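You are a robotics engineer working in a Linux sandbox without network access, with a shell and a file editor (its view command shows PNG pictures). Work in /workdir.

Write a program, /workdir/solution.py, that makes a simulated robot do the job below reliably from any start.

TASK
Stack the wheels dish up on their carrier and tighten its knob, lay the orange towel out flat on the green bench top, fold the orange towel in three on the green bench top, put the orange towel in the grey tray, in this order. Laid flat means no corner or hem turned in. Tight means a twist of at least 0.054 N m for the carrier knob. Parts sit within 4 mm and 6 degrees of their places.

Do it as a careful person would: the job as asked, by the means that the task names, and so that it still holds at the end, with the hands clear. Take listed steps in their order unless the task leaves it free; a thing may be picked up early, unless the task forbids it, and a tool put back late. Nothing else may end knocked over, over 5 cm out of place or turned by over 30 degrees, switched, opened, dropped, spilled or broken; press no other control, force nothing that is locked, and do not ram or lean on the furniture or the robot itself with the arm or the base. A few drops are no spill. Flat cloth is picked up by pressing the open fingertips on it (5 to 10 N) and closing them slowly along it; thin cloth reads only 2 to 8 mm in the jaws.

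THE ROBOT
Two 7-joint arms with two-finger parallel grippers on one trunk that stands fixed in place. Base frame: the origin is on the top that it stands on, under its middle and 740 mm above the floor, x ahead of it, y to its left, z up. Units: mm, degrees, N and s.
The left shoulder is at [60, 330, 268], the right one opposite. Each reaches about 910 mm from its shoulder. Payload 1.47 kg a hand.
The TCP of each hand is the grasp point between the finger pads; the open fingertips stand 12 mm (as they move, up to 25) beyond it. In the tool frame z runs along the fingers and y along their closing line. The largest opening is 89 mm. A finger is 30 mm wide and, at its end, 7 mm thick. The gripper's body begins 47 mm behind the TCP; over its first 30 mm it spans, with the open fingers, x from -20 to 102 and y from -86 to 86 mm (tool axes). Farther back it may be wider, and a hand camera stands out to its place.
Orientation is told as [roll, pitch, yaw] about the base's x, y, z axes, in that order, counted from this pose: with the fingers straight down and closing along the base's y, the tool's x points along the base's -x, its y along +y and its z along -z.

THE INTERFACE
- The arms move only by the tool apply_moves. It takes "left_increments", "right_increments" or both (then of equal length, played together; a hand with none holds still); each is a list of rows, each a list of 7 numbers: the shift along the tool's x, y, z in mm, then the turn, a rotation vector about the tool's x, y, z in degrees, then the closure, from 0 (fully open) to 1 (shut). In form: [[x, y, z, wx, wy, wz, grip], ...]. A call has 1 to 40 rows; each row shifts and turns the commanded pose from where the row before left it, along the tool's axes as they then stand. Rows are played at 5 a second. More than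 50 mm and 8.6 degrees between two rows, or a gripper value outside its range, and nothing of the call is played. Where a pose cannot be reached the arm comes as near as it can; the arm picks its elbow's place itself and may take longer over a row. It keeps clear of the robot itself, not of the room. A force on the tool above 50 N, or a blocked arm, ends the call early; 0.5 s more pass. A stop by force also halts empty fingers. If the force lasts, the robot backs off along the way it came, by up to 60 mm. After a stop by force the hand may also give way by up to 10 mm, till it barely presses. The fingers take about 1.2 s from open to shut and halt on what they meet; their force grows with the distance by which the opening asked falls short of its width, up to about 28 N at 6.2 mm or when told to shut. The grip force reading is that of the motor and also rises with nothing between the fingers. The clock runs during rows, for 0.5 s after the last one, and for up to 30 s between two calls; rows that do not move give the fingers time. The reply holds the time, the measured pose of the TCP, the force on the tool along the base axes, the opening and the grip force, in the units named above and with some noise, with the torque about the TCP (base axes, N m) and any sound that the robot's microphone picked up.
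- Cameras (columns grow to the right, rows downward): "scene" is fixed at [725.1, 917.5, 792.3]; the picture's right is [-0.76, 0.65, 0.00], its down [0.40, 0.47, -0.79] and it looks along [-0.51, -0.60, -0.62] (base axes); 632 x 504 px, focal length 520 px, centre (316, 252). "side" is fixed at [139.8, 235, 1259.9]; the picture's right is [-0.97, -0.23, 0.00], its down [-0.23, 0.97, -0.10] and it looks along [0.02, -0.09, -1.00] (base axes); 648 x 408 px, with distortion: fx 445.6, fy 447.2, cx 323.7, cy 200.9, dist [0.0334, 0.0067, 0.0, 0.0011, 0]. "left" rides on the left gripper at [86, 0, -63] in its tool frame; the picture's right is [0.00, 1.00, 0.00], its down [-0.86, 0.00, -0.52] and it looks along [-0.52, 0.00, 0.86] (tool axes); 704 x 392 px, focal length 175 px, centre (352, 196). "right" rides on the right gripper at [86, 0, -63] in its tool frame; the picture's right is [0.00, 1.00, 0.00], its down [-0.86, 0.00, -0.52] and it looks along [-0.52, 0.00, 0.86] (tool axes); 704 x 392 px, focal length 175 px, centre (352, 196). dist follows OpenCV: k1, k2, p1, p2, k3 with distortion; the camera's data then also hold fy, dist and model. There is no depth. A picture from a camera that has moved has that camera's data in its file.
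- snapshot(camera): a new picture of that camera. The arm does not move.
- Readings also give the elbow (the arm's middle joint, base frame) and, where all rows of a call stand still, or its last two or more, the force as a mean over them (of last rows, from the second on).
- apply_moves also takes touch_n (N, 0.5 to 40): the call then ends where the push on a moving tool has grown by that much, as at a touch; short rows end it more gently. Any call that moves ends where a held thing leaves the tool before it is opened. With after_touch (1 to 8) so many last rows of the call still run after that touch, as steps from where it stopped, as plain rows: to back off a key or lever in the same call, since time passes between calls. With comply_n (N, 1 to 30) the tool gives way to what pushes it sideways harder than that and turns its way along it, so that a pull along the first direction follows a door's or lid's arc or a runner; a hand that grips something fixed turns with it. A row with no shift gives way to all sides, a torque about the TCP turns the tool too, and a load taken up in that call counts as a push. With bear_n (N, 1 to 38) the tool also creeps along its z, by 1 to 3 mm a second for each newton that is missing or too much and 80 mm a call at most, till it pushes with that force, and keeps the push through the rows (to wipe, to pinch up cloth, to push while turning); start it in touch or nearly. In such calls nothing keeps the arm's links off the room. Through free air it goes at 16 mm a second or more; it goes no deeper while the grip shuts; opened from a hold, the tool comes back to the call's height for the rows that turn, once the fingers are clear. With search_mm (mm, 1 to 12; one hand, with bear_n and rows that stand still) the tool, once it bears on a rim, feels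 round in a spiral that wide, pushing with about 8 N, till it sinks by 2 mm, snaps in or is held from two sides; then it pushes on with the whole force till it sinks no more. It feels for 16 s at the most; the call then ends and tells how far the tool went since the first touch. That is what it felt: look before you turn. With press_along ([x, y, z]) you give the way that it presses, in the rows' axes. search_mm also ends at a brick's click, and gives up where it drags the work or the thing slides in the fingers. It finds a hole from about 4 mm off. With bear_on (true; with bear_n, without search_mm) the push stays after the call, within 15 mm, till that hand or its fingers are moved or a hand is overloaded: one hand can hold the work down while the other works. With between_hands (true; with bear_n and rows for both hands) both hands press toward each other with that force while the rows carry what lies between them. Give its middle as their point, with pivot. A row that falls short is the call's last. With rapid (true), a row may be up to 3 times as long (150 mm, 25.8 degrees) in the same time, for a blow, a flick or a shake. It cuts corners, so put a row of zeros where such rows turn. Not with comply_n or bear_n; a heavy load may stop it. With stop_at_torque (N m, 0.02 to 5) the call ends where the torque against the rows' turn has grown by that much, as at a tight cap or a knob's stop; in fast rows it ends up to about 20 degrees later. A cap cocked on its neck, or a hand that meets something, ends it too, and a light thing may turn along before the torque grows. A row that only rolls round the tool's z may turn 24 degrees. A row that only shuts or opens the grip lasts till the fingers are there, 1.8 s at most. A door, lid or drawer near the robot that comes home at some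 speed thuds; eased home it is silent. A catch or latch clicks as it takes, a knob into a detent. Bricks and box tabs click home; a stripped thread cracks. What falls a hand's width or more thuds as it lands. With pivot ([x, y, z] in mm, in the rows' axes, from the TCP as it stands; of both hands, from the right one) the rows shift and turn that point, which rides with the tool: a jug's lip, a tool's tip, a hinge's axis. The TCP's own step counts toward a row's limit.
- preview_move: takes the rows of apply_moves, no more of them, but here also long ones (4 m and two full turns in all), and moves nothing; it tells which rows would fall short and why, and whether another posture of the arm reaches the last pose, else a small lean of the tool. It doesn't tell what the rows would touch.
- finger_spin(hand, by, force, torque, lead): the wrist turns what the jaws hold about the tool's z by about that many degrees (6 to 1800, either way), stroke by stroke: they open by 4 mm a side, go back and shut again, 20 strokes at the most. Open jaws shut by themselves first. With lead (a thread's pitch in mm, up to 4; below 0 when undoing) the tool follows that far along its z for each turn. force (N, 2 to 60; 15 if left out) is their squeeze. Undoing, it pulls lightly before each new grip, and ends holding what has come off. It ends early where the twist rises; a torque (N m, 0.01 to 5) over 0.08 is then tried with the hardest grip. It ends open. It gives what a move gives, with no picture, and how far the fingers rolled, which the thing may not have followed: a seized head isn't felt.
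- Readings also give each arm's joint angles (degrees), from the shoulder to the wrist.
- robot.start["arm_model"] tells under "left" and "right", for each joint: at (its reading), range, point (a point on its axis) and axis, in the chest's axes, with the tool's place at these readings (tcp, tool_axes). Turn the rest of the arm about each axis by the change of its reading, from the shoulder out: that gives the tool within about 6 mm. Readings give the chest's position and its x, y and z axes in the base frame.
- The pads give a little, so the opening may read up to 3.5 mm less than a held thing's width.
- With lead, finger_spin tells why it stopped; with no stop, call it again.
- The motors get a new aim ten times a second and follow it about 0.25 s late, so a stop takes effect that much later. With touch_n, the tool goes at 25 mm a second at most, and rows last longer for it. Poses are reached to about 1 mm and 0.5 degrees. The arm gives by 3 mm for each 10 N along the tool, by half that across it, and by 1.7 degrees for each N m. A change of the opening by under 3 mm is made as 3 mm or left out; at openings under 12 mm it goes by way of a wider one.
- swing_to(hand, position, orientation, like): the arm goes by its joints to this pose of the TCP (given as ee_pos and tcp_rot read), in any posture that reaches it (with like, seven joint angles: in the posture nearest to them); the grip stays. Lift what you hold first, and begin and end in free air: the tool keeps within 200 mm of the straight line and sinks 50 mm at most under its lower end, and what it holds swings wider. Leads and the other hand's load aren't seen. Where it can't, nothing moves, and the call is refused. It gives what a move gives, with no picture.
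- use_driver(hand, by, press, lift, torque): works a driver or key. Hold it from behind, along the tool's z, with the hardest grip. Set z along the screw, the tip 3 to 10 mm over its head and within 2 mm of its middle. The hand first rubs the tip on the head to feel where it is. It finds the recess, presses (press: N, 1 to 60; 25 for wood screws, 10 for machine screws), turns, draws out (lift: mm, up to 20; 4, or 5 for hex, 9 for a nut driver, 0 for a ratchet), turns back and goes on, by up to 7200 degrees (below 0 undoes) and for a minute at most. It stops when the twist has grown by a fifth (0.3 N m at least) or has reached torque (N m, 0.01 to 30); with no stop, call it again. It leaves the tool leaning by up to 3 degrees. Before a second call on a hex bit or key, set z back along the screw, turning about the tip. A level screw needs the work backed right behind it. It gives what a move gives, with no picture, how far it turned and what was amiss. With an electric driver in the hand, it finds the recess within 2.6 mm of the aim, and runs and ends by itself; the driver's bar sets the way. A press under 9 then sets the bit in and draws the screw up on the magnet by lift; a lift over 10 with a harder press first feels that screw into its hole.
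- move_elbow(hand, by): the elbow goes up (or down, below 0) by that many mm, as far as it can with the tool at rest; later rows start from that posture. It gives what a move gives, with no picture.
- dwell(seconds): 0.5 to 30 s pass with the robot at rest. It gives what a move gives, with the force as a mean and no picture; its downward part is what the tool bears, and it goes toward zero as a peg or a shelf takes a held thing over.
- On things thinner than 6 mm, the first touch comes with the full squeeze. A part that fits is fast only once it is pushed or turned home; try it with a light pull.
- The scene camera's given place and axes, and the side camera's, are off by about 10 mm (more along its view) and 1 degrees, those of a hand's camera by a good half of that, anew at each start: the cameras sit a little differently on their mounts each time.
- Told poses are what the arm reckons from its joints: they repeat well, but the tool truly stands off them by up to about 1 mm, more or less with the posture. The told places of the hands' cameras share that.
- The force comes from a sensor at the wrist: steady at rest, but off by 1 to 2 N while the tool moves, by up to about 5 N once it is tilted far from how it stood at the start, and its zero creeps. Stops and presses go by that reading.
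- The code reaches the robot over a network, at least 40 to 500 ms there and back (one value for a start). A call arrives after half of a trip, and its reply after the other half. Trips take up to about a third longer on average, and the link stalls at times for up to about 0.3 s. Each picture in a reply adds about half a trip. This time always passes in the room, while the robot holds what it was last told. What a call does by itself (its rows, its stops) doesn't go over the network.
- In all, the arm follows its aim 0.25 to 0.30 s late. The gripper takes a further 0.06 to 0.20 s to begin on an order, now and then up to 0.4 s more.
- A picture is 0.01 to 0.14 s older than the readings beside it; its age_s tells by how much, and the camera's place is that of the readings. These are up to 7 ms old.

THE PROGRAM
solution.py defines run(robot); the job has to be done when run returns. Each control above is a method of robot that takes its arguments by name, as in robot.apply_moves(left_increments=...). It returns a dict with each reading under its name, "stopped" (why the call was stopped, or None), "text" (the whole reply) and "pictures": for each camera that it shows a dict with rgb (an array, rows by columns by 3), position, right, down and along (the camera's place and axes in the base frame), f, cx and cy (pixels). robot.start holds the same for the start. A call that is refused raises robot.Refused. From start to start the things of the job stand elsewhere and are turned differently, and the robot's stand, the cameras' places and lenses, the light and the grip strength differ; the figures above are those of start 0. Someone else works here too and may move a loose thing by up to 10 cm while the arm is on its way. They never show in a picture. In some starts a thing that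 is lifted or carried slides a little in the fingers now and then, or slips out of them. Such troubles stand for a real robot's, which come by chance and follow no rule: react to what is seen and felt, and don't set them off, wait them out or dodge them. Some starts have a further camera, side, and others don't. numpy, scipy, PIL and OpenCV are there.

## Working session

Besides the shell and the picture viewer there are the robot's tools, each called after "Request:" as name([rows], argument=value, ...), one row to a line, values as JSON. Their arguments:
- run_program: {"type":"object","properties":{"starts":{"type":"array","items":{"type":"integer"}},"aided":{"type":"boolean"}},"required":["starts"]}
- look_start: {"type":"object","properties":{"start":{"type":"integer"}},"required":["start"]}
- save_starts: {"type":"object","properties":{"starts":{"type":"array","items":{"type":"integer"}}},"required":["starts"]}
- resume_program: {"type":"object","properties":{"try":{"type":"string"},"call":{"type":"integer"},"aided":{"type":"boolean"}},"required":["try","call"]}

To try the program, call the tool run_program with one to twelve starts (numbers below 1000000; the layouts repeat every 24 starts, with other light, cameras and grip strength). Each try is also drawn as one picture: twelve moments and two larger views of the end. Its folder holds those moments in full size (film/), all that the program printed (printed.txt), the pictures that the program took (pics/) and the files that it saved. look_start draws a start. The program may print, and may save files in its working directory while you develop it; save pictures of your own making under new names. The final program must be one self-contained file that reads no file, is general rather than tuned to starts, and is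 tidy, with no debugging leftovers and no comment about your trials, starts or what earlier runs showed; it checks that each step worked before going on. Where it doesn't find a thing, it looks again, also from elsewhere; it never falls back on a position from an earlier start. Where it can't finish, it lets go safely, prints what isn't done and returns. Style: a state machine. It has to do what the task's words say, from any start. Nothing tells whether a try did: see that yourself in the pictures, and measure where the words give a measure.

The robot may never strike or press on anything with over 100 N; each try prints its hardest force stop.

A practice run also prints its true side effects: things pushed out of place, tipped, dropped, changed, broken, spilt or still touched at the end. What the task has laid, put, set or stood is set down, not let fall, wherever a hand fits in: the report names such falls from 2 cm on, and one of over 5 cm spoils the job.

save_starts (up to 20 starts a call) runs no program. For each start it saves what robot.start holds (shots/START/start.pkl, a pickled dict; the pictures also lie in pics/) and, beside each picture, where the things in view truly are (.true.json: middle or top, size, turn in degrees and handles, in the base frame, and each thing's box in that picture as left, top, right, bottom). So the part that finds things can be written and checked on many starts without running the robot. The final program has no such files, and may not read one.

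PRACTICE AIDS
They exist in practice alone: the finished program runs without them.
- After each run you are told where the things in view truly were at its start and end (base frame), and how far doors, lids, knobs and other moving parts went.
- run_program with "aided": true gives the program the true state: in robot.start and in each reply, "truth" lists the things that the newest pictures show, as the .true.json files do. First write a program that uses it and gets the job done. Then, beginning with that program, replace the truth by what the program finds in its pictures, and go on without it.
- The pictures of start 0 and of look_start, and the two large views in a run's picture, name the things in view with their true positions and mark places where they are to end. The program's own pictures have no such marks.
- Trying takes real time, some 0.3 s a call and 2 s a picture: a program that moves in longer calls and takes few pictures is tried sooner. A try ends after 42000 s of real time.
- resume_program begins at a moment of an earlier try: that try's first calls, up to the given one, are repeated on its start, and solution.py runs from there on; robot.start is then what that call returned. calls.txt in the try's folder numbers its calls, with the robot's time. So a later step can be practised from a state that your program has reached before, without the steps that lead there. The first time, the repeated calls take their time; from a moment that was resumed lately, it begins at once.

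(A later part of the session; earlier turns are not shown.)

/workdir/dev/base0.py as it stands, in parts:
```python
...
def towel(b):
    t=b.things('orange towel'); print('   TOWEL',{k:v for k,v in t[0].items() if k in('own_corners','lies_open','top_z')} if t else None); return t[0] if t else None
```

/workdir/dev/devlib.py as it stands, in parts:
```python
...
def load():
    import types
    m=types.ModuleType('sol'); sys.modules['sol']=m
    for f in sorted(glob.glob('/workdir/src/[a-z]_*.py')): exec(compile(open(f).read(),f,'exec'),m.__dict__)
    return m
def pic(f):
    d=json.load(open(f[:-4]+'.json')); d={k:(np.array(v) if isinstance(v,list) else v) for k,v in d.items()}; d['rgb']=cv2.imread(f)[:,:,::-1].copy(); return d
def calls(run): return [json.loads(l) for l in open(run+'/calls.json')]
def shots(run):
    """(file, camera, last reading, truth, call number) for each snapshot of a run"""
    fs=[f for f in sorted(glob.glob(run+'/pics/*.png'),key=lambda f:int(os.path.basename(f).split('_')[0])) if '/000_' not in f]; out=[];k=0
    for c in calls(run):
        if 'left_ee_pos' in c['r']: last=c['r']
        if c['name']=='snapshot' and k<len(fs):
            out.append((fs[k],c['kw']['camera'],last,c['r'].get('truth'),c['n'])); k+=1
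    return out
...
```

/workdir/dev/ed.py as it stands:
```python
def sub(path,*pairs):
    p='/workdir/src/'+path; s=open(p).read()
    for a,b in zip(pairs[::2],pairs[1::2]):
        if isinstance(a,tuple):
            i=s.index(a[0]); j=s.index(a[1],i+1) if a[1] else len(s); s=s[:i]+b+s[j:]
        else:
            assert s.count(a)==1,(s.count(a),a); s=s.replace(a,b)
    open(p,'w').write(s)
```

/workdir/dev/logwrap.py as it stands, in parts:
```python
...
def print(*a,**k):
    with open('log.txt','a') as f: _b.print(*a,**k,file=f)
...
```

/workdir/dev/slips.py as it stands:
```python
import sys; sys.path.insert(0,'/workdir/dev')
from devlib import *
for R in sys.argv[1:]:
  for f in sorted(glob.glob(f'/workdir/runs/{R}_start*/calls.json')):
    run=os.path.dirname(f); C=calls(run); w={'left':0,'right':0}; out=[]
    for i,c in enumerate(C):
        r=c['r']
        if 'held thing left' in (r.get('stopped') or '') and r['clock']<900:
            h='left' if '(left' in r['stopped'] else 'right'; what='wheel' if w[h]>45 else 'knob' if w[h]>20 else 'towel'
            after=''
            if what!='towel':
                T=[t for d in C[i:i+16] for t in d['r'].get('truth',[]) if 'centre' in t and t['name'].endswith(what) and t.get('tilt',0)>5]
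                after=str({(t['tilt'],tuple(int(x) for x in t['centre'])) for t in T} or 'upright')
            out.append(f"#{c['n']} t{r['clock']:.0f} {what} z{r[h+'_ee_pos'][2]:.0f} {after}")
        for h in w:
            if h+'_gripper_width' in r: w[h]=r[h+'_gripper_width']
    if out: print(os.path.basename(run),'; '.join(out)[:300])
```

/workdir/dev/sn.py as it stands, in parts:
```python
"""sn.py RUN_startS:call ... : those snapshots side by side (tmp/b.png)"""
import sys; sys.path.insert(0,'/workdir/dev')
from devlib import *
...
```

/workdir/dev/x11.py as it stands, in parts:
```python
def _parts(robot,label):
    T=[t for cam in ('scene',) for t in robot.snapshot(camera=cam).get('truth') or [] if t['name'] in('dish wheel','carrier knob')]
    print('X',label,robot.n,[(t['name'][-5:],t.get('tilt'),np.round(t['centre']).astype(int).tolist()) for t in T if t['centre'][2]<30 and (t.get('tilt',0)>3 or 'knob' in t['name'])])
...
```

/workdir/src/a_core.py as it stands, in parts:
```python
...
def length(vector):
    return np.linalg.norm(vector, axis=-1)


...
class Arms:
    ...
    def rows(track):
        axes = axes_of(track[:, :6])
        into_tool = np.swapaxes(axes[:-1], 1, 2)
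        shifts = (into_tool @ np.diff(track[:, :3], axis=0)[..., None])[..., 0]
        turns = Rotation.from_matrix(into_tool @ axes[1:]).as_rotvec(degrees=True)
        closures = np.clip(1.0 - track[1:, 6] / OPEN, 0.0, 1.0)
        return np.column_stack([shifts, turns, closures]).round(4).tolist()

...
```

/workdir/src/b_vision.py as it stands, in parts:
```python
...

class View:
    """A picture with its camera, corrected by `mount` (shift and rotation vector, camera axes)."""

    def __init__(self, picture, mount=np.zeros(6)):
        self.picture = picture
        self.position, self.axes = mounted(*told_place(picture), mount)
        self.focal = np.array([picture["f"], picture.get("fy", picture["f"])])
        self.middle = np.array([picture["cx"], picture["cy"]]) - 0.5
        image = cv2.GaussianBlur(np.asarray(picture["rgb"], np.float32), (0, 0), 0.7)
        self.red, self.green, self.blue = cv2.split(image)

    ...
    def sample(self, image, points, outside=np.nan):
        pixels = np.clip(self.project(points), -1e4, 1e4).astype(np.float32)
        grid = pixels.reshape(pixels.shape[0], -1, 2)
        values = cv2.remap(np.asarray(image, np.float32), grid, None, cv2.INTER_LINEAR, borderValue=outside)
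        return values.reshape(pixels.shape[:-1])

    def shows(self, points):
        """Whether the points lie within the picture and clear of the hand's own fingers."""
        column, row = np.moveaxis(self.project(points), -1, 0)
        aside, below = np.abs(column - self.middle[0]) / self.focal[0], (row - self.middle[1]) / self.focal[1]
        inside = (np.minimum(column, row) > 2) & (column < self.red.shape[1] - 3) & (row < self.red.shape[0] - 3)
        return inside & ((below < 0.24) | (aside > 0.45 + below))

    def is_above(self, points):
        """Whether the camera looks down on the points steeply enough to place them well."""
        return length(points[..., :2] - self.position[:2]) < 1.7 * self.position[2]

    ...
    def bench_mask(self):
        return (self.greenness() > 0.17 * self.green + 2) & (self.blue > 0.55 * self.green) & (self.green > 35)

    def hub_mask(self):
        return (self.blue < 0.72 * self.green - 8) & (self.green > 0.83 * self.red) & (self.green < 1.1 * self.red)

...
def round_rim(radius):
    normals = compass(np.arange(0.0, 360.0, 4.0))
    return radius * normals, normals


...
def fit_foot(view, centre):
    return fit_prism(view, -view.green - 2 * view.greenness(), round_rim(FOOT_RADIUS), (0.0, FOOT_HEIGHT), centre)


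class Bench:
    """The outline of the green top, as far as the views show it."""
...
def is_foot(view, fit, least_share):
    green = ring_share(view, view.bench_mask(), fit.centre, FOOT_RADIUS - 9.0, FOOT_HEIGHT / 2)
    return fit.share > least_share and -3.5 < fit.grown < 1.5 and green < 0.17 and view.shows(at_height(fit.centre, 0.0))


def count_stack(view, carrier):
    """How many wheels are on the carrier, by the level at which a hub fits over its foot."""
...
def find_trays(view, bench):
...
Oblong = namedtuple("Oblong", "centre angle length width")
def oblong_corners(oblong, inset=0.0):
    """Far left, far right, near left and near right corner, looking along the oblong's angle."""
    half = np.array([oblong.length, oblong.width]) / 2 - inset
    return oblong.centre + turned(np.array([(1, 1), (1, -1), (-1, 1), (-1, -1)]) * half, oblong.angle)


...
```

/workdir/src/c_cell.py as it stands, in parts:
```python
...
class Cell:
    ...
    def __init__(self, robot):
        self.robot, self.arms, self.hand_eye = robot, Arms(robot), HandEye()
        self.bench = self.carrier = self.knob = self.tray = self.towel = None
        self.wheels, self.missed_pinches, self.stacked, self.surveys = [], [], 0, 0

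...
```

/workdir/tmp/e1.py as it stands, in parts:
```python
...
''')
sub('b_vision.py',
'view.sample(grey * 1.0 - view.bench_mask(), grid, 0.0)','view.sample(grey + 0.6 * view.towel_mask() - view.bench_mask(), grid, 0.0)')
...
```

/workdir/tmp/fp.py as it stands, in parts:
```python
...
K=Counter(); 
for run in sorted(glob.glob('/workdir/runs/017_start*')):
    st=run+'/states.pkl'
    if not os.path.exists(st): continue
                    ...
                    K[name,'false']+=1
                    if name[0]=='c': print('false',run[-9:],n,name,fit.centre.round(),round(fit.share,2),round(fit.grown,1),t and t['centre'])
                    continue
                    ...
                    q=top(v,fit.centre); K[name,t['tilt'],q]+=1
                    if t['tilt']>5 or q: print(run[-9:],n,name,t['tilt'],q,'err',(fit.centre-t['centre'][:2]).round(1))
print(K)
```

View /workdir/tmp/b.png

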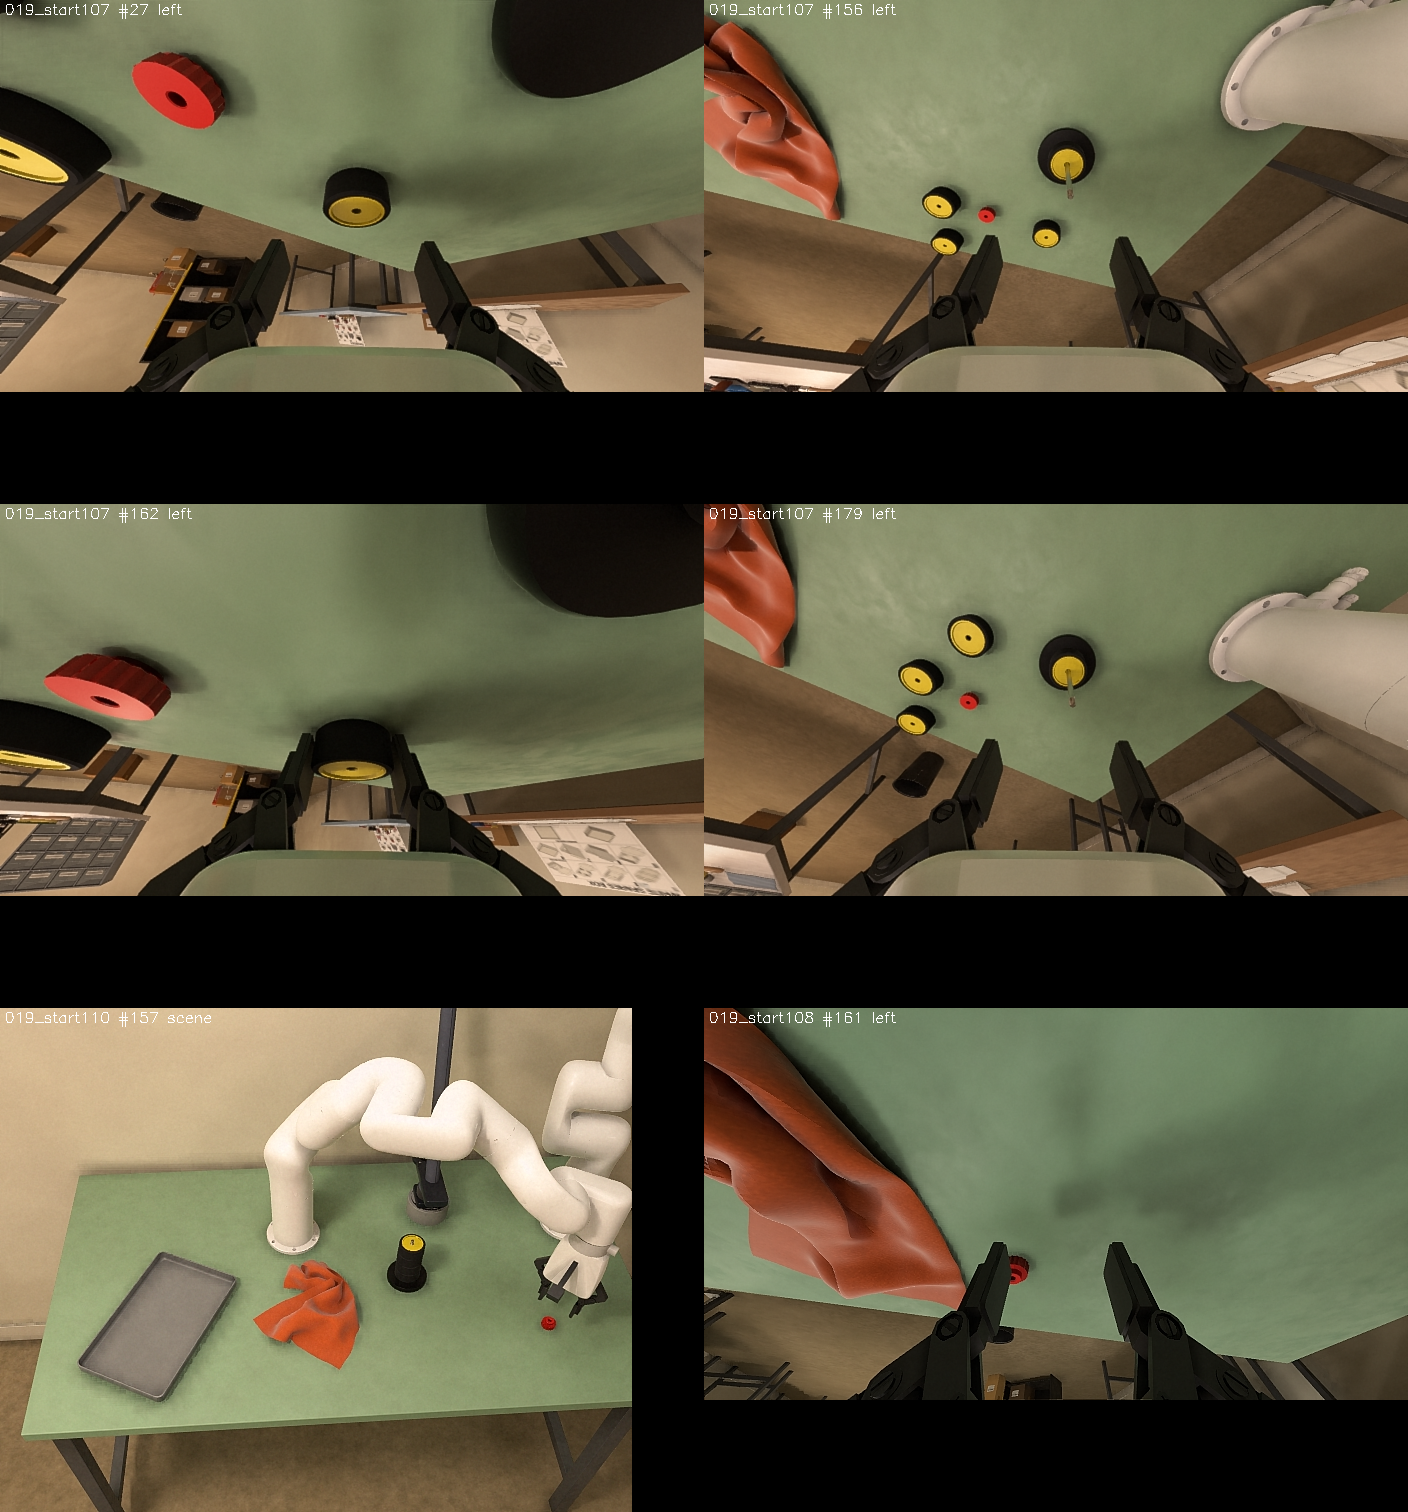

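```bash
cd /workdir; ls shots | tr '\n' ' '; ls runs/*/pics -d | wc -l; cat > tmp/col.py <<'E'
import sys; sys.path.insert(0,'/workdir/dev')
from devlib import *
S=load()
def mounts(run):
    L=[]; f=open(run+'/states.pkl','rb')
    while True:
        try: L.append(pickle.load(f))
        except EOFError: break
    return {k[1]:np.array(v[1]) for k,v in L[-1]['cell']['hand_eye'][2]['mount'][2]}
R=[]
for run in sorted(glob.glob('/workdir/runs/01[79]_start*')):
    if not os.path.exists(run+'/states.pkl') or ('017' in run and os.path.exists(run.replace('017','019'))): continue
    M=mounts(run); D={}
    for f,cam,last,tr,n in shots(run):
        if cam not in S.HANDS or n>170: continue
        v=S.View(pic(f),M[cam]); rgb=np.dstack([v.red,v.green,v.blue]); m=v.bench_mask()
        if m.sum()<5000: continue
        d=D.setdefault(cam,{'bench':[],'hub':[],'knob':[],'towel':[]}); d['bench'].append(np.median(rgb[m],0))
        for t in tr:
            if 'centre' not in t or t.get('tilt',0)>3: continue
            c=np.array(t['centre'],float)
            if t['name']=='dish wheel' and c[2]<16: P=np.c_[c[:2]+S.round_rim(12.)[0],np.full(90,23.)]; k='hub'
            elif t['name']=='carrier knob' and c[2]<16: P=np.c_[c[:2]+S.round_rim(9.)[0],np.full(90,18.)]; k='knob'
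            elif t['name']=='orange towel': P=np.c_[c[:2]+S.round_rim(25.)[0],np.full(90,15.)]; k='towel'
            else: continue
            if v.shows(P).all() and v.is_above(c) and S.length(v.position-c)<400:
                col=np.array([np.median(v.sample(ch,P)) for ch in(v.red,v.green,v.blue)])
                if col[0]>45: d[k].append(np.r_[col,d['bench'][-1]])
    for cam,d in D.items():
        b=np.array(d['bench']); o='%s %s bench g%.0f r/g %.2f..%.2f b/g %.2f..%.2f'%(run[-3:],cam[0],np.median(b[:,1]),*np.percentile(b[:,0]/b[:,1],[0,100]),*np.percentile(b[:,2]/b[:,1],[0,100]))
        for k in('hub','knob','towel'):
            x=np.array(d[k])
            if len(x): o+=' | %s g/r %.2f..%.2f (bal %.2f..%.2f) b/g %.2f..%.2f'%(k,*np.percentile(x[:,1]/x[:,0],[3,97]),*np.percentile(x[:,1]/x[:,0]*x[:,3]/x[:,4]/.78,[3,97]),*np.percentile(x[:,2]/x[:,1],[3,97]))
        print(o)
E
python3 tmp/col.py
```

```text
0 1 10 11 12 13 14 15 16 17 18 19 2 3 4 5 6 7 8 9 24
113 l bench g114 r/g 0.80..0.85 b/g 0.79..0.82 | hub g/r 0.89..0.92 (bal 0.93..0.98) b/g 0.15..0.42 | knob g/r 0.22..0.84 (bal 0.23..0.88) b/g 0.28..0.87 | towel g/r 0.49..0.62 (bal 0.51..0.65) b/g 0.54..0.67
113 r bench g123 r/g 0.83..0.87 b/g 0.76..0.80 | hub g/r 0.85..0.88 (bal 0.92..0.96) b/g 0.15..0.25 | knob g/r 0.21..0.25 (bal 0.22..0.27) b/g 0.76..0.85 | towel g/r 0.48..0.66 (bal 0.52..0.71) b/g 0.53..0.67
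rt7 l bench g149 r/g 0.85..0.87 b/g 0.75..0.79 | hub g/r 0.87..0.93 (bal 0.96..1.02) b/g 0.16..0.36 | knob g/r 0.22..0.45 (bal 0.24..0.50) b/g 0.84..0.94 | towel g/r 0.50..0.54 (bal 0.55..0.60) b/g 0.65..0.70
rt7 r bench g149 r/g 0.89..0.89 b/g 0.75..0.77 | hub g/r 0.85..0.87 (bal 0.97..0.99) b/g 0.16..0.25 | knob g/r 0.22..0.30 (bal 0.25..0.34) b/g 0.83..0.90 | towel g/r 0.43..0.54 (bal 0.49..0.61) b/g 0.49..0.71
t98 l bench g112 r/g 0.80..0.82 b/g 0.74..0.76 | hub g/r 0.86..0.91 (bal 0.89..0.95) b/g 0.12..0.35 | knob g/r 0.20..0.32 (bal 0.20..0.34) b/g 0.77..0.81 | towel g/r 0.43..0.43 (bal 0.45..0.46) b/g 0.46..0.49
t98 r bench g130 r/g 0.80..0.82 b/g 0.76..0.78 | hub g/r 0.89..0.92 (bal 0.92..0.95) b/g 0.16..0.29 | knob g/r 0.22..0.25 (bal 0.23..0.26) b/g 0.75..0.84 | towel g/r 0.44..0.51 (bal 0.45..0.53) b/g 0.50..0.72
100 l bench g153 r/g 0.86..0.89 b/g 0.75..0.80 | hub g/r 0.87..0.94 (bal 0.97..1.04) b/g 0.18..0.43 | knob g/r 0.22..0.46 (bal 0.24..0.52) b/g 0.83..0.94 | towel g/r 0.46..0.56 (bal 0.52..0.63) b/g 0.60..0.70
100 r bench g166 r/g 0.86..0.87 b/g 0.77..0.79 | hub g/r 0.89..0.91 (bal 0.98..1.01) b/g 0.18..0.34 | knob g/r 0.24..0.35 (bal 0.27..0.38) b/g 0.88..0.94 | towel g/r 0.49..0.52 (bal 0.54..0.58) b/g 0.54..0.57
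101 l bench g168 r/g 0.84..0.88 b/g 0.75..0.79 | hub g/r 0.88..0.95 (bal 0.96..1.04) b/g 0.17..0.31 | knob g/r 0.24..0.29 (bal 0.26..0.31) b/g 0.78..0.88 | towel g/r 0.47..0.48 (bal 0.52..0.52) b/g 0.49..0.51
101 r bench g158 r/g 0.83..0.84 b/g 0.79..0.80 | hub g/r 0.89..0.92 (bal 0.95..0.99) b/g 0.19..0.28 | knob g/r 0.26..0.26 (bal 0.28..0.28) b/g 0.76..0.76 | towel g/r 0.45..0.45 (bal 0.49..0.49) b/g 0.53..0.53
102 l bench g161 r/g 0.88..0.89 b/g 0.79..0.82 | hub g/r 0.83..0.98 (bal 0.94..1.11) b/g 0.21..0.44 | knob g/r 0.20..0.22 (bal 0.22..0.25) b/g 0.84..0.86
102 r bench g146 r/g 0.83..0.85 b/g 0.80..0.84 | hub g/r 0.88..0.91 (bal 0.94..0.98) b/g 0.22..0.42 | knob g/r 0.23..0.46 (bal 0.25..0.50) b/g 0.86..1.00 | towel g/r 0.53..0.54 (bal 0.56..0.57) b/g 0.72..0.76
107 l bench g137 r/g 0.93..0.95 b/g 0.70..0.73 | hub g/r 0.78..0.85 (bal 0.94..1.01) b/g 0.16..0.41 | knob g/r 0.20..0.44 (bal 0.24..0.53) b/g 0.75..0.89
107 r bench g149 r/g 0.85..0.86 b/g 0.75..0.76 | hub g/r 0.87..0.88 (bal 0.94..0.96) b/g 0.15..0.34 | knob g/r 0.19..0.27 (bal 0.21..0.29) b/g 0.78..0.88 | towel g/r 0.53..0.53 (bal 0.58..0.58) b/g 0.68..0.68
108 l bench g136 r/g 0.84..0.88 b/g 0.74..0.76 | hub g/r 0.87..0.88 (bal 0.94..0.97) b/g 0.17..0.35 | knob g/r 0.20..0.33 (bal 0.22..0.36) b/g 0.75..0.92 | towel g/r 0.49..0.55 (bal 0.53..0.60) b/g 0.58..0.75
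108 r bench g135 r/g 0.84..0.85 b/g 0.75..0.77 | hub g/r 0.87..0.88 (bal 0.94..0.95) b/g 0.16..0.29 | knob g/r 0.20..0.21 (bal 0.22..0.23) b/g 0.78..0.83
110 l bench g142 r/g 0.83..0.87 b/g 0.73..0.76 | hub g/r 0.89..0.92 (bal 0.95..1.00) b/g 0.15..0.41 | knob g/r 0.18..0.26 (bal 0.19..0.28) b/g 0.66..0.86 | towel g/r 0.47..0.51 (bal 0.50..0.54) b/g 0.61..0.65
110 r bench g137 r/g 0.93..0.94 b/g 0.69..0.70 | hub g/r 0.79..0.81 (bal 0.95..0.96) b/g 0.13..0.31 | knob g/r 0.17..0.69 (bal 0.21..0.83) b/g 0.68..0.70 | towel g/r 0.40..0.40 (bal 0.48..0.48) b/g 0.46..0.46
111 l bench g158 r/g 0.84..0.86 b/g 0.74..0.75 | hub g/r 0.89..0.93 (bal 0.96..1.01) b/g 0.16..0.43 | knob g/r 0.18..0.23 (bal 0.19..0.25) b/g 0.73..0.75 | towel g/r 0.45..0.47 (bal 0.49..0.51) b/g 0.47..0.52
111 r bench g160 r/g 0.87..0.90 b/g 0.69..0.72 | hub g/r 0.84..0.93 (bal 0.93..1.05) b/g 0.15..0.49 | knob g/r 0.20..0.36 (bal 0.23..0.40) b/g 0.68..0.87 | towel g/r 0.41..0.44 (bal 0.46..0.50) b/g 0.40..0.45
114 l bench g144 r/g 0.82..0.85 b/g 0.78..0.81 | hub g/r 0.89..0.92 (bal 0.95..0.98) b/g 0.17..0.43 | knob g/r 0.21..0.24 (bal 0.22..0.26) b/g 0.79..0.86 | towel g/r 0.45..0.52 (bal 0.48..0.55) b/g 0.57..0.71
114 r bench g147 r/g 0.84..0.85 b/g 0.78..0.80 | hub g/r 0.90..0.91 (bal 0.97..0.99) b/g 0.21..0.33 | knob g/r 0.21..0.24 (bal 0.22..0.26) b/g 0.80..0.80 | towel g/r 0.43..0.46 (bal 0.46..0.50) b/g 0.54..0.60
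115 l bench g115 r/g 0.85..0.89 b/g 0.74..0.76 | hub g/r 0.85..0.89 (bal 0.93..0.97) b/g 0.14..0.39 | knob g/r 0.18..0.31 (bal 0.20..0.34) b/g 0.75..0.88 | towel g/r 0.41..0.46 (bal 0.45..0.51) b/g 0.47..0.58
115 r bench g138 r/g 0.86..0.88 b/g 0.78..0.79 | hub g/r 0.84..0.86 (bal 0.93..0.96) b/g 0.17..0.34 | knob g/r 0.20..0.24 (bal 0.22..0.26) b/g 0.79..0.86 | towel g/r 0.41..0.45 (bal 0.45..0.50) b/g 0.52..0.59
t96 l bench g141 r/g 0.82..0.85 b/g 0.80..0.85 | hub g/r 0.89..0.91 (bal 0.94..0.97) b/g 0.19..0.38 | knob g/r 0.21..0.38 (bal 0.22..0.40) b/g 0.81..1.02 | towel g/r 0.47..0.49 (bal 0.50..0.52) b/g 0.63..0.66
t96 r bench g153 r/g 0.80..0.81 b/g 0.85..0.87 | hub g/r 0.93..0.93 (bal 0.95..0.96) b/g 0.22..0.39 | knob g/r 0.24..0.25 (bal 0.24..0.25) b/g 0.91..0.92 | towel g/r 0.45..0.50 (bal 0.47..0.52) b/g 0.57..0.71
t97 l bench g141 r/g 0.85..0.86 b/g 0.76..0.77 | hub g/r 0.87..0.88 (bal 0.95..0.96) b/g 0.17..0.42 | knob g/r 0.16..0.18 (bal 0.18..0.19) b/g 0.74..0.81 | towel g/r 0.45..0.45 (bal 0.49..0.49) b/g 0.54..0.54
t97 r bench g126 r/g 0.80..0.81 b/g 0.77..0.80 | hub g/r 0.89..0.92 (bal 0.92..0.95) b/g 0.15..0.31 | knob g/r 0.15..0.22 (bal 0.16..0.23) b/g 0.77..0.81 | towel g/r 0.43..0.49 (bal 0.44..0.50) b/g 0.48..0.61
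t99 l bench g137 r/g 0.85..0.86 b/g 0.77..0.79 | hub g/r 0.86..0.89 (bal 0.94..0.98) b/g 0.18..0.39 | knob g/r 0.21..0.21 (bal 0.23..0.23) b/g 0.80..0.80
t99 r bench g145 r/g 0.81..0.86 b/g 0.76..0.79 | hub g/r 0.89..0.92 (bal 0.94..0.99) b/g 0.19..0.41 | knob g/r 0.23..0.34 (bal 0.24..0.36) b/g 0.78..0.93 | towel g/r 0.48..0.48 (bal 0.51..0.51) b/g 0.54..0.54
```

```bash
cd /workdir; python3 - <<'E'
import sys; sys.path.insert(0,'/workdir/dev')
from ed import sub
sub('b_vision.py',
'''class View:
''','''BENCH_TINT = np.array([0.83, 1.0, 0.78], np.float32)  # red, green and blue, under neutral light


def balanced(image):
    """The image without its camera's colour cast, going by the green bench top."""
    pixels = image[::3, ::3].reshape(-1, 3)
    tints = pixels[pixels[:, 1] > 50.0] / pixels[pixels[:, 1] > 50.0, 1:2]
    bench = tints[(np.abs(tints[:, 0] * tints[:, 2] - 0.62) < 0.16) & (tints[:, 0] < 1.08)]
    return image * BENCH_TINT / np.median(bench, axis=0) if len(bench) > 600 else image


class View:
''',
'''cv2.split(image)''','''cv2.split(balanced(image))''',
'(self.green > 0.83 * self.red) & (self.green < 1.1 * self.red)','(self.green > 0.8 * self.red) & (self.green < 1.1 * self.red)')
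E
cat > tmp/bal.py <<'E'
import sys; sys.path.insert(0,'/workdir/dev')
from devlib import *
S=load()
for run in sorted(glob.glob('/workdir/runs/01[79]_start*')):
    o=run[-12:]
    for cam in S.HANDS:
        G=[]
        for f in sorted(glob.glob(f'{run}/pics/*_{cam}.png'))[::2]:
            im=cv2.GaussianBlur(cv2.imread(f)[:,:,::-1].astype(np.float32),(0,0),.7); b=S.balanced(im); G.append(b.mean((0,1))/im.mean((0,1)))
        G=np.array(G); o+=' | %s n%d r %.2f..%.2f b %.2f..%.2f none %d'%(cam[0],len(G),G[:,0].min(),G[:,0].max(),G[:,2].min(),G[:,2].max(),(np.abs(G-1).max(1)<1e-7).sum())
    print(o)
E
python3 tmp/bal.py; sed -i "s#runs/017_start\*#runs/01[79]_start*#; s#if name\[0\]=='c': print('false'#if name[0]=='c' and t and t['centre'][2]<20: print('false'#; s#if t\['tilt'\]>5 or q: print#if (t['tilt']>5)!=(q>0) or (t['tilt']>170)!=(q==2): print#" tmp/fp.py; python3 tmp/fp.py
```

```text
017_start100 | l n20 r 0.94..0.96 b 0.99..1.01 none 0 | r n8 r 0.96..0.97 b 0.98..1.01 none 0
017_start101 | l n27 r 0.97..0.98 b 0.99..1.03 none 0 | r n13 r 0.99..1.00 b 0.98..0.99 none 0
017_start102 | l n22 r 0.93..0.94 b 0.96..1.00 none 0 | r n10 r 0.99..1.00 b 0.93..0.96 none 0
017_start107 | l n21 r 0.87..0.89 b 1.07..1.09 none 0 | r n33 r 0.95..0.97 b 1.02..1.04 none 0
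017_start108 | l n18 r 0.96..0.98 b 1.03..1.05 none 0 | r n10 r 0.97..0.98 b 1.01..1.04 none 0
017_start110 | l n20 r 0.98..1.00 b 1.02..1.06 none 0 | r n15 r 0.87..0.89 b 1.09..1.13 none 0
017_start113 | l n18 r 0.99..1.03 b 0.95..0.98 none 0 | r n14 r 0.96..0.99 b 0.99..1.02 none 0
017_start115 | l n26 r 0.94..0.97 b 1.03..1.06 none 0 | r n28 r 0.95..0.96 b 0.98..1.01 none 0
s/017_start7 | l n28 r 0.96..0.97 b 1.00..1.03 none 0 | r n12 r 0.93..0.94 b 1.02..1.04 none 0
/017_start97 | l n27 r 0.96..0.97 b 1.00..1.03 none 0 | r n9 r 1.02..1.03 b 0.98..1.00 none 0
/017_start98 | l n20 r 1.00..1.02 b 1.03..1.05 none 0 | r n19 r 1.02..1.04 b 1.00..1.02 none 0
/017_start99 | l n8 r 0.96..0.98 b 0.98..1.01 none 0 | r n22 r 1.00..1.02 b 0.99..1.03 none 0
019_start100 | l n27 r 0.94..0.96 b 0.98..1.03 none 0 | r n9 r 0.96..0.96 b 0.98..1.01 none 0
019_start101 | l n21 r 0.96..0.98 b 0.99..1.02 none 0 | r n4 r 0.99..0.99 b 0.98..0.99 none 0
019_start102 | l n5 r 0.93..0.94 b 0.97..0.98 none 0 | r n17 r 0.98..0.99 b 0.93..0.97 none 0
019_start107 | l n32 r 0.86..0.89 b 1.06..1.10 none 0 | r n12 r 0.96..0.97 b 1.02..1.05 none 0
019_start108 | l n22 r 0.95..0.98 b 1.02..1.05 none 0 | r n5 r 0.97..0.98 b 1.01..1.03 none 0
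019_start110 | l n29 r 0.98..1.00 b 1.02..1.06 none 0 | r n28 r 0.88..0.89 b 1.09..1.13 none 0
019_start111 | l n5 r 0.98..0.98 b 1.05..1.05 none 0 | r n19 r 0.94..0.95 b 1.08..1.12 none 0
019_start114 | l n16 r 0.99..1.01 b 0.96..1.01 none 0 | r n8 r 0.98..0.99 b 0.98..0.99 none 0
019_start115 | l n16 r 0.95..0.97 b 1.03..1.06 none 0 | r n10 r 0.95..0.96 b 0.98..1.01 none 0
/019_start96 | l n21 r 0.99..1.01 b 0.92..0.98 none 0 | r n7 r 1.03..1.04 b 0.90..0.91 none 0
/019_start97 | l n5 r 0.96..0.97 b 1.00..1.02 none 0 | r n20 r 1.02..1.03 b 0.98..1.01 none 0
/019_start99 | l n17 r 0.96..0.97 b 0.98..1.00 none 0 | r n37 r 0.99..1.02 b 0.99..1.02 none 0Traceback (most recent call last):
  File "/workdir/tmp/fp.py", line 23, in <module>
    v=S.View(pic(f),M[cam]); T=[t for t in tr if 'centre' in t]
                    ~^^^^^
KeyError: 'scene'
```

```bash
cd /workdir; cat > dev/vis.py <<'E'
"""vis.py RUNGLOB [nobal]: recall and false finds of every finder against the truth"""
import sys; sys.path.insert(0,'/workdir/dev')
from devlib import *
from collections import Counter
S=load(); S.print=lambda *a:None
if len(sys.argv)>2: S.balanced=lambda i:i
K=Counter(); E={}
for run in sorted(glob.glob('/workdir/runs/'+sys.argv[1])):
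    if not os.path.exists(run+'/states.pkl'): continue
    L=states(run); M={k[1]:np.array(v[1]) for k,v in L[-1]['cell']['hand_eye'][2]['mount'][2]}
    bench=S.Bench.__new__(S.Bench)
    for k,v in L[1]['cell']['bench'][2].items(): setattr(bench,k,np.array(v[1]))
    prev=0; known={}
    for f,cam,last,tr,n in shots(run):
        if cam not in S.HANDS: continue
        st=[s for s in L if s['n']<n][-1]; first=prev<=st['n']; prev=n; state=st['state']
        v=S.View(pic(f),M[cam]); T=[t for t in tr if 'centre' in t]; tag=run[-12:]+':%d'%n
        for t in T: known[t['name']]=t
        if state=='PICK_PART' and first:
            for name,finder,top in(('carrier knob',S.find_knobs,S.knob_topple),('dish wheel',S.find_hubs,S.wheel_topple)):
                fits=finder(v,bench); tcp=np.array(last[cam+'_ee_pos'])
                for t in T:
                    if t['name']==name and t['centre'][2]<20 and S.length(t['centre'][:2]-tcp[:2])<30:
                        fit=min(fits,key=lambda f:S.length(t['centre'][:2]-f.centre),default=None)
                        if fit is None or S.length(t['centre'][:2]-fit.centre)>10: K[name,'missed']+=1; print('missed',tag,name,t['tilt']); continue
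                        q=top(v,fit.centre); want=0 if t['tilt']<5 else 2 if t['tilt']>170 else 1; K[name,want,q]+=1
                        if q!=want: print('attitude',tag,name,t['tilt'],q)
        if state=='CHECK_CARRIER':
            c=known['wheel carrier']['centre'][:2]; fit=S.fit_foot(v,np.array(c)+[1,-1]); ok=S.is_foot(v,fit,.45); K['foot',bool(ok)]+=1
            if not ok: print('foot',tag,fit)
            on=[t['centre'][2] for t in T if t['name']=='dish wheel' and S.length(np.array(t['centre'][:2])-c)<5]; want=round((max(on)-27)/26)+1 if on else 0
            knob=any(t['name']=='carrier knob' and t['centre'][2]>110 for t in T)
            if not knob:
                got=S.count_stack(v,fit.centre); K['count',got==want]+=1
                if got!=want: print('count',tag,want,got)
        if state in('SURVEY','CHECK_TRAY'):
            t=known.get('grey tray')
            if t and v.shows(np.c_[S.oblong_corners(S.Oblong(np.array(t['centre'][:2]),t['yaw'],330,200)),np.zeros(4)]).all() and v.is_above(np.array(t['centre'])):
                fits=S.find_trays(v,bench); K['tray',bool(fits)]+=1
                if fits: E.setdefault('tray',[]).append(S.length(fits[0].centre-t['centre'][:2]))
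print(sorted(K.items(),key=str)); print({k:np.percentile(v,[50,95,100]) for k,v in E.items()})
E
cat >> dev/devlib.py <<'E'
def states(run):
    L=[]
    with open(run+'/states.pkl','rb') as f:
        while True:
            try: L.append(pickle.load(f))
            except EOFError: return L
E
python3 - <<'E'
import sys; sys.path.insert(0,'/workdir/dev')
from devlib import *
print([t for t in shots('/workdir/runs/019_start96')[3][3] if 'tray' in t['name']])
E
(python3 dev/vis.py '01[79]_start*' nobal | tail -2 > tmp/v0.txt &  python3 dev/vis.py '01[79]_start*' | tail -30; wait; cat tmp/v0.txt) 2>&1 | cut -c1-600
```

```text
[{'name': 'grey tray', 'top': [319.0, -248.0, 4.0], 'size': [190.0, 320.0], 'yaw': 117.0}, {'name': 'grey tray', 'centre': [319.0, -248.0, 13.0], 'size': [200.0, 330.0, 25.0], 'yaw': 117.0, 'tilt': 0, 'foot_top_z': [0.0, 25.0]}]
count 017_start115:100 0 2
count /017_start98:110 0 3
count /017_start98:129 0 3
count 019_start102:161 0 4
count 019_start108:159 0 4
count 019_start108:179 0 4
count /019_start96:193 0 4
count /019_start97:181 0 4
[(('carrier knob', 0, 0), 39), (('carrier knob', 1, 1), 7), (('carrier knob', 2, 2), 8), (('count', False), 8), (('count', True), 219), (('dish wheel', 0, 0), 122), (('dish wheel', 2, 2), 10), (('foot', True), 261), (('tray', True), 69)]
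{'tray': array([ 3. , 16. , 20.9])}
[(('carrier knob', 0, 0), 39), (('carrier knob', 1, 1), 7), (('carrier knob', 2, 2), 8), (('count', False), 22), (('count', True), 205), (('dish wheel', 0, 0), 122), (('dish wheel', 2, 2), 10), (('foot', True), 261), (('tray', True), 69)]
{'tray': array([ 3. , 14.7, 17.9])}
```

```bash
cd /workdir; python3 dev/show.py 019_start108 205 240 lt | cut -c1-230 | sed 's/stopped in row/STOP/; s/(left hand): the force on the tool changed by as much//; s/(left hand): the force on the tool changed by as muc//'; grep -n "START_KNOB\|slid" runs/019_start108/log.txt | tail -4; python3 dev/show.py 019_start114 174 184 l | cut -c1-150
```

```text
205 snap camera=left [('carrier', '[102 -188 64]', 0, 148.0), ('h wheel', '[103 -187 53]', 0, 177.0), ('h wheel', '[102 -187 105]', 0, 62.0), ('h wheel', '[103 -187 79]', 0, 5.0), ('h wheel', '[102 -187 27]', 0, 69.0), ('er knob',
206 t=374 apply_ left=3 |l [377.6 -97.2 81.5] [0 0 -134] w30.0 F[0.1 -0.2 0.0] Tz-0.02 g28  
207 t=376 swing_ hand=right position=[219.039366646436, -766.9570686654474, 240.0] orientation=[0.0, 0.0, 110.00000000000001] like=[-111.7910677058605, 0.0, 41.7910677058605, 117.0, 0.0, 63.0, 0.0] |l [377.9 -97.5 81.8] [0 0 -134]
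208 t=380 apply_ left=17 rapid=True |l [103.1 -186.9 182.1] [0 0 -153] w30.0 F[0.4 -0.2 0.2] Tz-0.02 g28  
209 snap camera=left [('carrier', '[102 -188 64]', 0, 148.0), ('h wheel', '[103 -187 53]', 0, 177.0), ('h wheel', '[102 -187 105]', 0, 62.0), ('h wheel', '[103 -187 79]', 0, 5.0), ('h wheel', '[102 -187 27]', 0, 69.0), ('er knob',
210 t=382 apply_ left=2 |l [102.4 -186.1 163.7] [0 0 -153] w30.0 F[0.3 -0.1 0.1] Tz-0.03 g28  
211 t=383 apply_ left=1 rapid=True |l [103.1 -186.5 163.2] [0 0 -135] w30.0 F[0.2 -0.4 0.0] Tz-0.04 g28  
212 t=384 apply_ left=1 |l [102.5 -186.5 163.7] [0 0 -135] w30.0 F[0.4 -0.3 0.0] Tz-0.03 g28  
213 t=387 apply_ left=10 touch_n=5.0 |l [102.3 -187.4 153.6] [0 0 -135] w30.0 F[0.4 -1.0 0.8] Tz-0.03 g28 STOP 10  
214 t=388 apply_ left=1 |l [105.2 -185.9 160.9] [0 0 -135] w30.0 F[0.5 -0.3 0.0] Tz-0.03 g28  
215 t=390 apply_ left=10 touch_n=5.0 |l [104.0 -185.5 155.8] [0 0 -135] w30.0 F[0.2 0.0 -0.1] Tz-0.03 g28 STOP 7  
216 t=391 apply_ left=1 |l [103.3 -186.3 161.1] [0 0 -134] w30.0 F[0.3 0.1 -0.1] Tz-0.03 g28  
217 t=393 apply_ left=10 touch_n=5.0 |l [103.0 -186.0 157.1] [0 0 -134] w30.0 F[0.7 0.0 0.8] Tz-0.03 g28 STOP 6  
218 t=394 apply_ left=1 |l [103.1 -188.2 161.0] [-0 -0 -135] w30.0 F[0.3 -0.6 0.1] Tz-0.03 g28  
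219 t=396 apply_ left=10 touch_n=5.0 |l [103.3 -188.6 158.4] [-0 -0 -135] w30.0 F[0.3 0.1 0.7] Tz-0.03 g28 STOP 6  
220 t=397 apply_ left=1 |l [103.7 -184.9 160.1] [0 0 -134] w30.0 F[0.3 -0.3 0.1] Tz-0.03 g27  
221 t=399 apply_ left=10 touch_n=5.0 |l [103.8 -184.7 153.7] [0 0 -134] w30.0 F[0.6 -0.6 0.5] Tz-0.03 g28 STOP 7  
222 t=401 apply_ left=1 |l [101.6 -186.9 160.5] [0 0 -135] w30.0 F[0.2 -0.3 0.2] Tz-0.04 g28  
223 t=403 apply_ left=10 touch_n=5.0 |l [101.1 -186.9 153.8] [-0 0 -135] w30.0 F[-1.6 1.5 1.3] Tz-0.03 g28 STOP 6  
224 t=404 apply_ left=1 |l [106.6 -185.8 162.1] [0 -0 -134] w30.0 F[0.4 0.1 0.2] Tz-0.03 g28  
225 t=407 apply_ left=10 touch_n=5.0 |l [105.4 -186.2 153.7] [0 -0 -134] w30.0 F[-0.9 -2.2 0.7] Tz-0.03 g28 STOP 9  
226 t=408 apply_ left=1 |l [104.1 -185.4 163.4] [0 0 -135] w30.0 F[0.3 -0.2 0.8] Tz-0.04 g28  
227 t=410 apply_ left=10 touch_n=5.0 |l [103.3 -183.7 153.7] [0 0 -135] w30.0 F[-2.0 1.1 1.4] Tz-0.03 g28 STOP 8  
228 t=411 apply_ left=1 |l [103.3 -184.5 161.3] [0 -0 -134] w30.0 F[0.3 -0.3 -0.2] Tz-0.03 g28  
229 t=413 apply_ left=10 touch_n=5.0 |l [102.2 -183.7 153.8] [0 -0 -134] w30.0 F[-0.6 0.9 0.7] Tz-0.04 g28 STOP 8  
230 t=414 apply_ left=1 |l [101.1 -187.2 161.4] [0 -0 -134] w30.0 F[0.4 -0.4 -0.2] Tz-0.04 g28  
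231 t=416 apply_ left=10 touch_n=5.0 |l [101.3 -186.6 153.6] [0 -0 -134] w30.0 F[-0.4 0.1 0.5] Tz-0.04 g27 STOP 7  
232 t=418 apply_ left=1 |l [100.5 -188.7 161.6] [0 -0 -135] w30.0 F[0.2 -0.4 -0.1] Tz-0.03 g28  
233 t=419 apply_ left=10 touch_n=5.0 |l [101.0 -188.1 156.9] [-0 -0 -135] w30.0 F[0.3 0.4 0.1] Tz-0.03 g28 STOP 6  
234 t=420 apply_ left=1 |l [103.0 -189.0 161.1] [-0 -0 -134] w30.0 F[0.3 -0.3 0.0] Tz-0.04 g27  
235 t=422 apply_ left=10 touch_n=5.0 |l [102.9 -189.4 158.3] [-0 -0 -134] w30.0 F[0.1 -0.3 0.8] Tz-0.03 g28 STOP 6  
236 t=423 apply_ left=1 |l [104.0 -188.8 160.9] [-0 -0 -134] w30.0 F[0.0 -0.2 0.0] Tz-0.03 g27  
237 t=425 apply_ left=10 touch_n=5.0 |l [103.7 -188.9 158.0] [-0 -0 -134] w30.0 F[0.3 -0.4 0.7] Tz-0.03 g29 STOP 6  
238 t=426 apply_ left=1 |l [105.7 -187.1 161.2] [-0 0 -135] w30.0 F[0.3 0.0 -0.1] Tz-0.03 g28  
239 t=428 apply_ left=10 touch_n=5.0 |l [105.8 -187.5 158.3] [-0 0 -135] w30.0 F[0.3 -0.2 0.7] Tz-0.03 g28 STOP 6  
240 t=429 apply_ left=1 |l [105.3 -186.0 190.2] [0 0 -135] w30.0 F[0.2 -0.4 -0.2] Tz-0.03 g28  
76:DEV slid 0.48466283981111186 [354.54020513 251.49005128]
77:DEV START_KNOB 210 381.9 4 [ 103.02962423 -186.65241188]
98:DEV slid 0.3693914891842349 [354.48575292 254.1833285 ]
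99:DEV START_KNOB 256 455.5 4 [ 100.8597973  -186.29059876]
174 t=268 apply_ right=2  
175 t=269 apply_ right=1  
176 t=270 apply_ right=5 touch_n=4.0  
177 t=272 apply_ right=1  
178 snap camera=right  
179 t=273 apply_ right=3  
180 t=278 apply_ right=23 rapid=True  
181 snap camera=right  
182 t=279 apply_ right=2  
183 t=282 apply_ right=9 rapid=True  
184 t=282 apply_ right=1  
```

```bash
cd /workdir; grep -n "BRING_OVER_ROD" runs/019_start99/log.txt | tail -3; python3 dev/slips.py 019 | cut -c1-250; python3 - <<'E'
import sys; sys.path.insert(0,'/workdir/dev')
from devlib import *
# every slip: where the hand was, how fast, and where the part came to rest
for f in sorted(glob.glob('/workdir/runs/01[4-9]_start*/calls.json')):
    run=os.path.dirname(f); C=calls(run); w={'left':0,'right':0}; seen={}
    for i,c in enumerate(C):
        r=c['r']
        if 'held thing left' in (r.get('stopped') or ''):
            h='left' if '(left' in r['stopped'] else 'right'; what='wheel' if w[h]>45 else 'knob' if w[h]>20 else 'towel'
            if what!='towel':
                row=int(r['stopped'].split('row ')[1].split()[0]); rows=np.array(c['kw'][h+'_increments']); p=np.array(r[h+'_ee_pos'])
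                old=[t['centre'] for d in C[max(0,i-40):i] for t in d['r'].get('truth',[]) if 'centre' in t and t['name'].endswith(what)]
                new={(t['tilt'],tuple(int(x) for x in t['centre'])) for d in C[i:i+16] for t in d['r'].get('truth',[]) if 'centre' in t and t['name'].endswith(what) and min(np.linalg.norm(np.array(t['centre'])-o) for o in old)>6}
                print(run[-12:],c['n'],what,'at',p.round(),'row %d/%d'%(row,len(rows)),'steps',np.linalg.norm(rows[max(0,row-4):row,:3],axis=1).round(),'rot',r[h+'_tcp_rot'][1],[(t,round(float(np.linalg.norm(np.array(q[:2])-p[:2])))) for t,q in new][:2])
        for h in w:
            if h+'_gripper_width' in r: w[h]=r[h+'_gripper_width']
E
```

```text
59:DEV BRING_OVER_ROD 181 320.6 2 [135.42647105  76.10515891]
65:DEV BRING_OVER_ROD 198 345.2 3 [135.64953502  75.48441028]
66:BRING_OVER_ROD: stopped in row 6 (right hand): the held thing left the tool; the commanded pose is now the measured one
019_start100 #101 t164 wheel z132 upright; #214 t349 knob z73 {(90, (223, 278, 15)), (90, (240, 214, 15)), (85, (285, 28, 16))}
019_start114 #36 t59 wheel z58 upright
019_start115 #110 t218 wheel z139 upright
019_start96 #114 t181 wheel z82 upright
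019_start99 #114 t183 wheel z148 {(180, (346, 40, 13))}; #199 t347 wheel z206 {(67, (676, 304, -552))}
016_start100 34 wheel at [ 400. -185.  141.] row 6/16 steps [23. 23. 40. 29.] rot -21.7 []
016_start114 35 wheel at [414. 472.  80.] row 3/3 steps [17. 17. 17.] rot -21.9 []
016_start114 66 wheel at [354. 312. 158.] row 6/9 steps [24. 24. 37. 37.] rot -20.7 [(0, 81)]
016_start114 86 wheel at [513. 316. 119.] row 4/13 steps [38. 32. 21. 14.] rot -19.8 [(180, 17), (180, 18)]
s/016_start7 52 wheel at [395. 289. 167.] row 8/10 steps [38. 38. 32. 32.] rot -21.4 [(180, 127)]
s/016_start9 121 knob at [330.  61.  73.] row 19/19 steps [28. 29. 29.  0.] rot -0.2 [(178, 80), (180, 79)]
017_start101 104 knob at [462. 223.  76.] row 21/21 steps [38. 37. 37.  0.] rot -32.0 [(0, 24), (38, 28)]
017_start113 39 wheel at [325. 293. 208.] row 5/12 steps [42. 42. 32. 32.] rot -22.0 [(0, 48)]
017_start115 69 wheel at [430. 276. 133.] row 5/21 steps [32. 34. 34. 33.] rot 0.1 [(180, 143)]
s/017_start7 123 knob at [484. 111. 130.] row 4/17 steps [23. 23. 25. 25.] rot 0.0 []
/017_start98 91 wheel at [394. 220. 134.] row 11/19 steps [28. 28. 28. 31.] rot -20.8 []
/017_start98 118 wheel at [400. -31. 180.] row 10/11 steps [36. 36. 41. 41.] rot 0.1 []
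019_start100 101 wheel at [247. -58. 132.] row 10/10 steps [3. 3. 3. 3.] rot -22.0 [(0, 9)]
019_start100 214 knob at [370.  20.  73.] row 16/16 steps [28. 26. 26.  0.] rot -0.2 [(90, 297), (90, 234)]
019_start114 36 wheel at [418. 464.  58.] row 9/18 steps [5. 2. 2. 2.] rot 17.6 [(0, 87), (0, 230)]
019_start115 110 wheel at [470. 228. 139.] row 7/21 steps [34. 33. 33. 30.] rot 0.3 [(0, 90)]
/019_start96 114 wheel at [442. 480.  82.] row 3/3 steps [17. 17. 17.] rot -0.3 []
/019_start99 114 wheel at [307. 152. 148.] row 9/17 steps [30. 25. 25. 39.] rot -21.1 [(180, 119)]
/019_start99 199 wheel at [374. 162. 206.] row 6/17 steps [41. 30. 30. 28.] rot 0.0 [(0, 291), (67, 334)]
```

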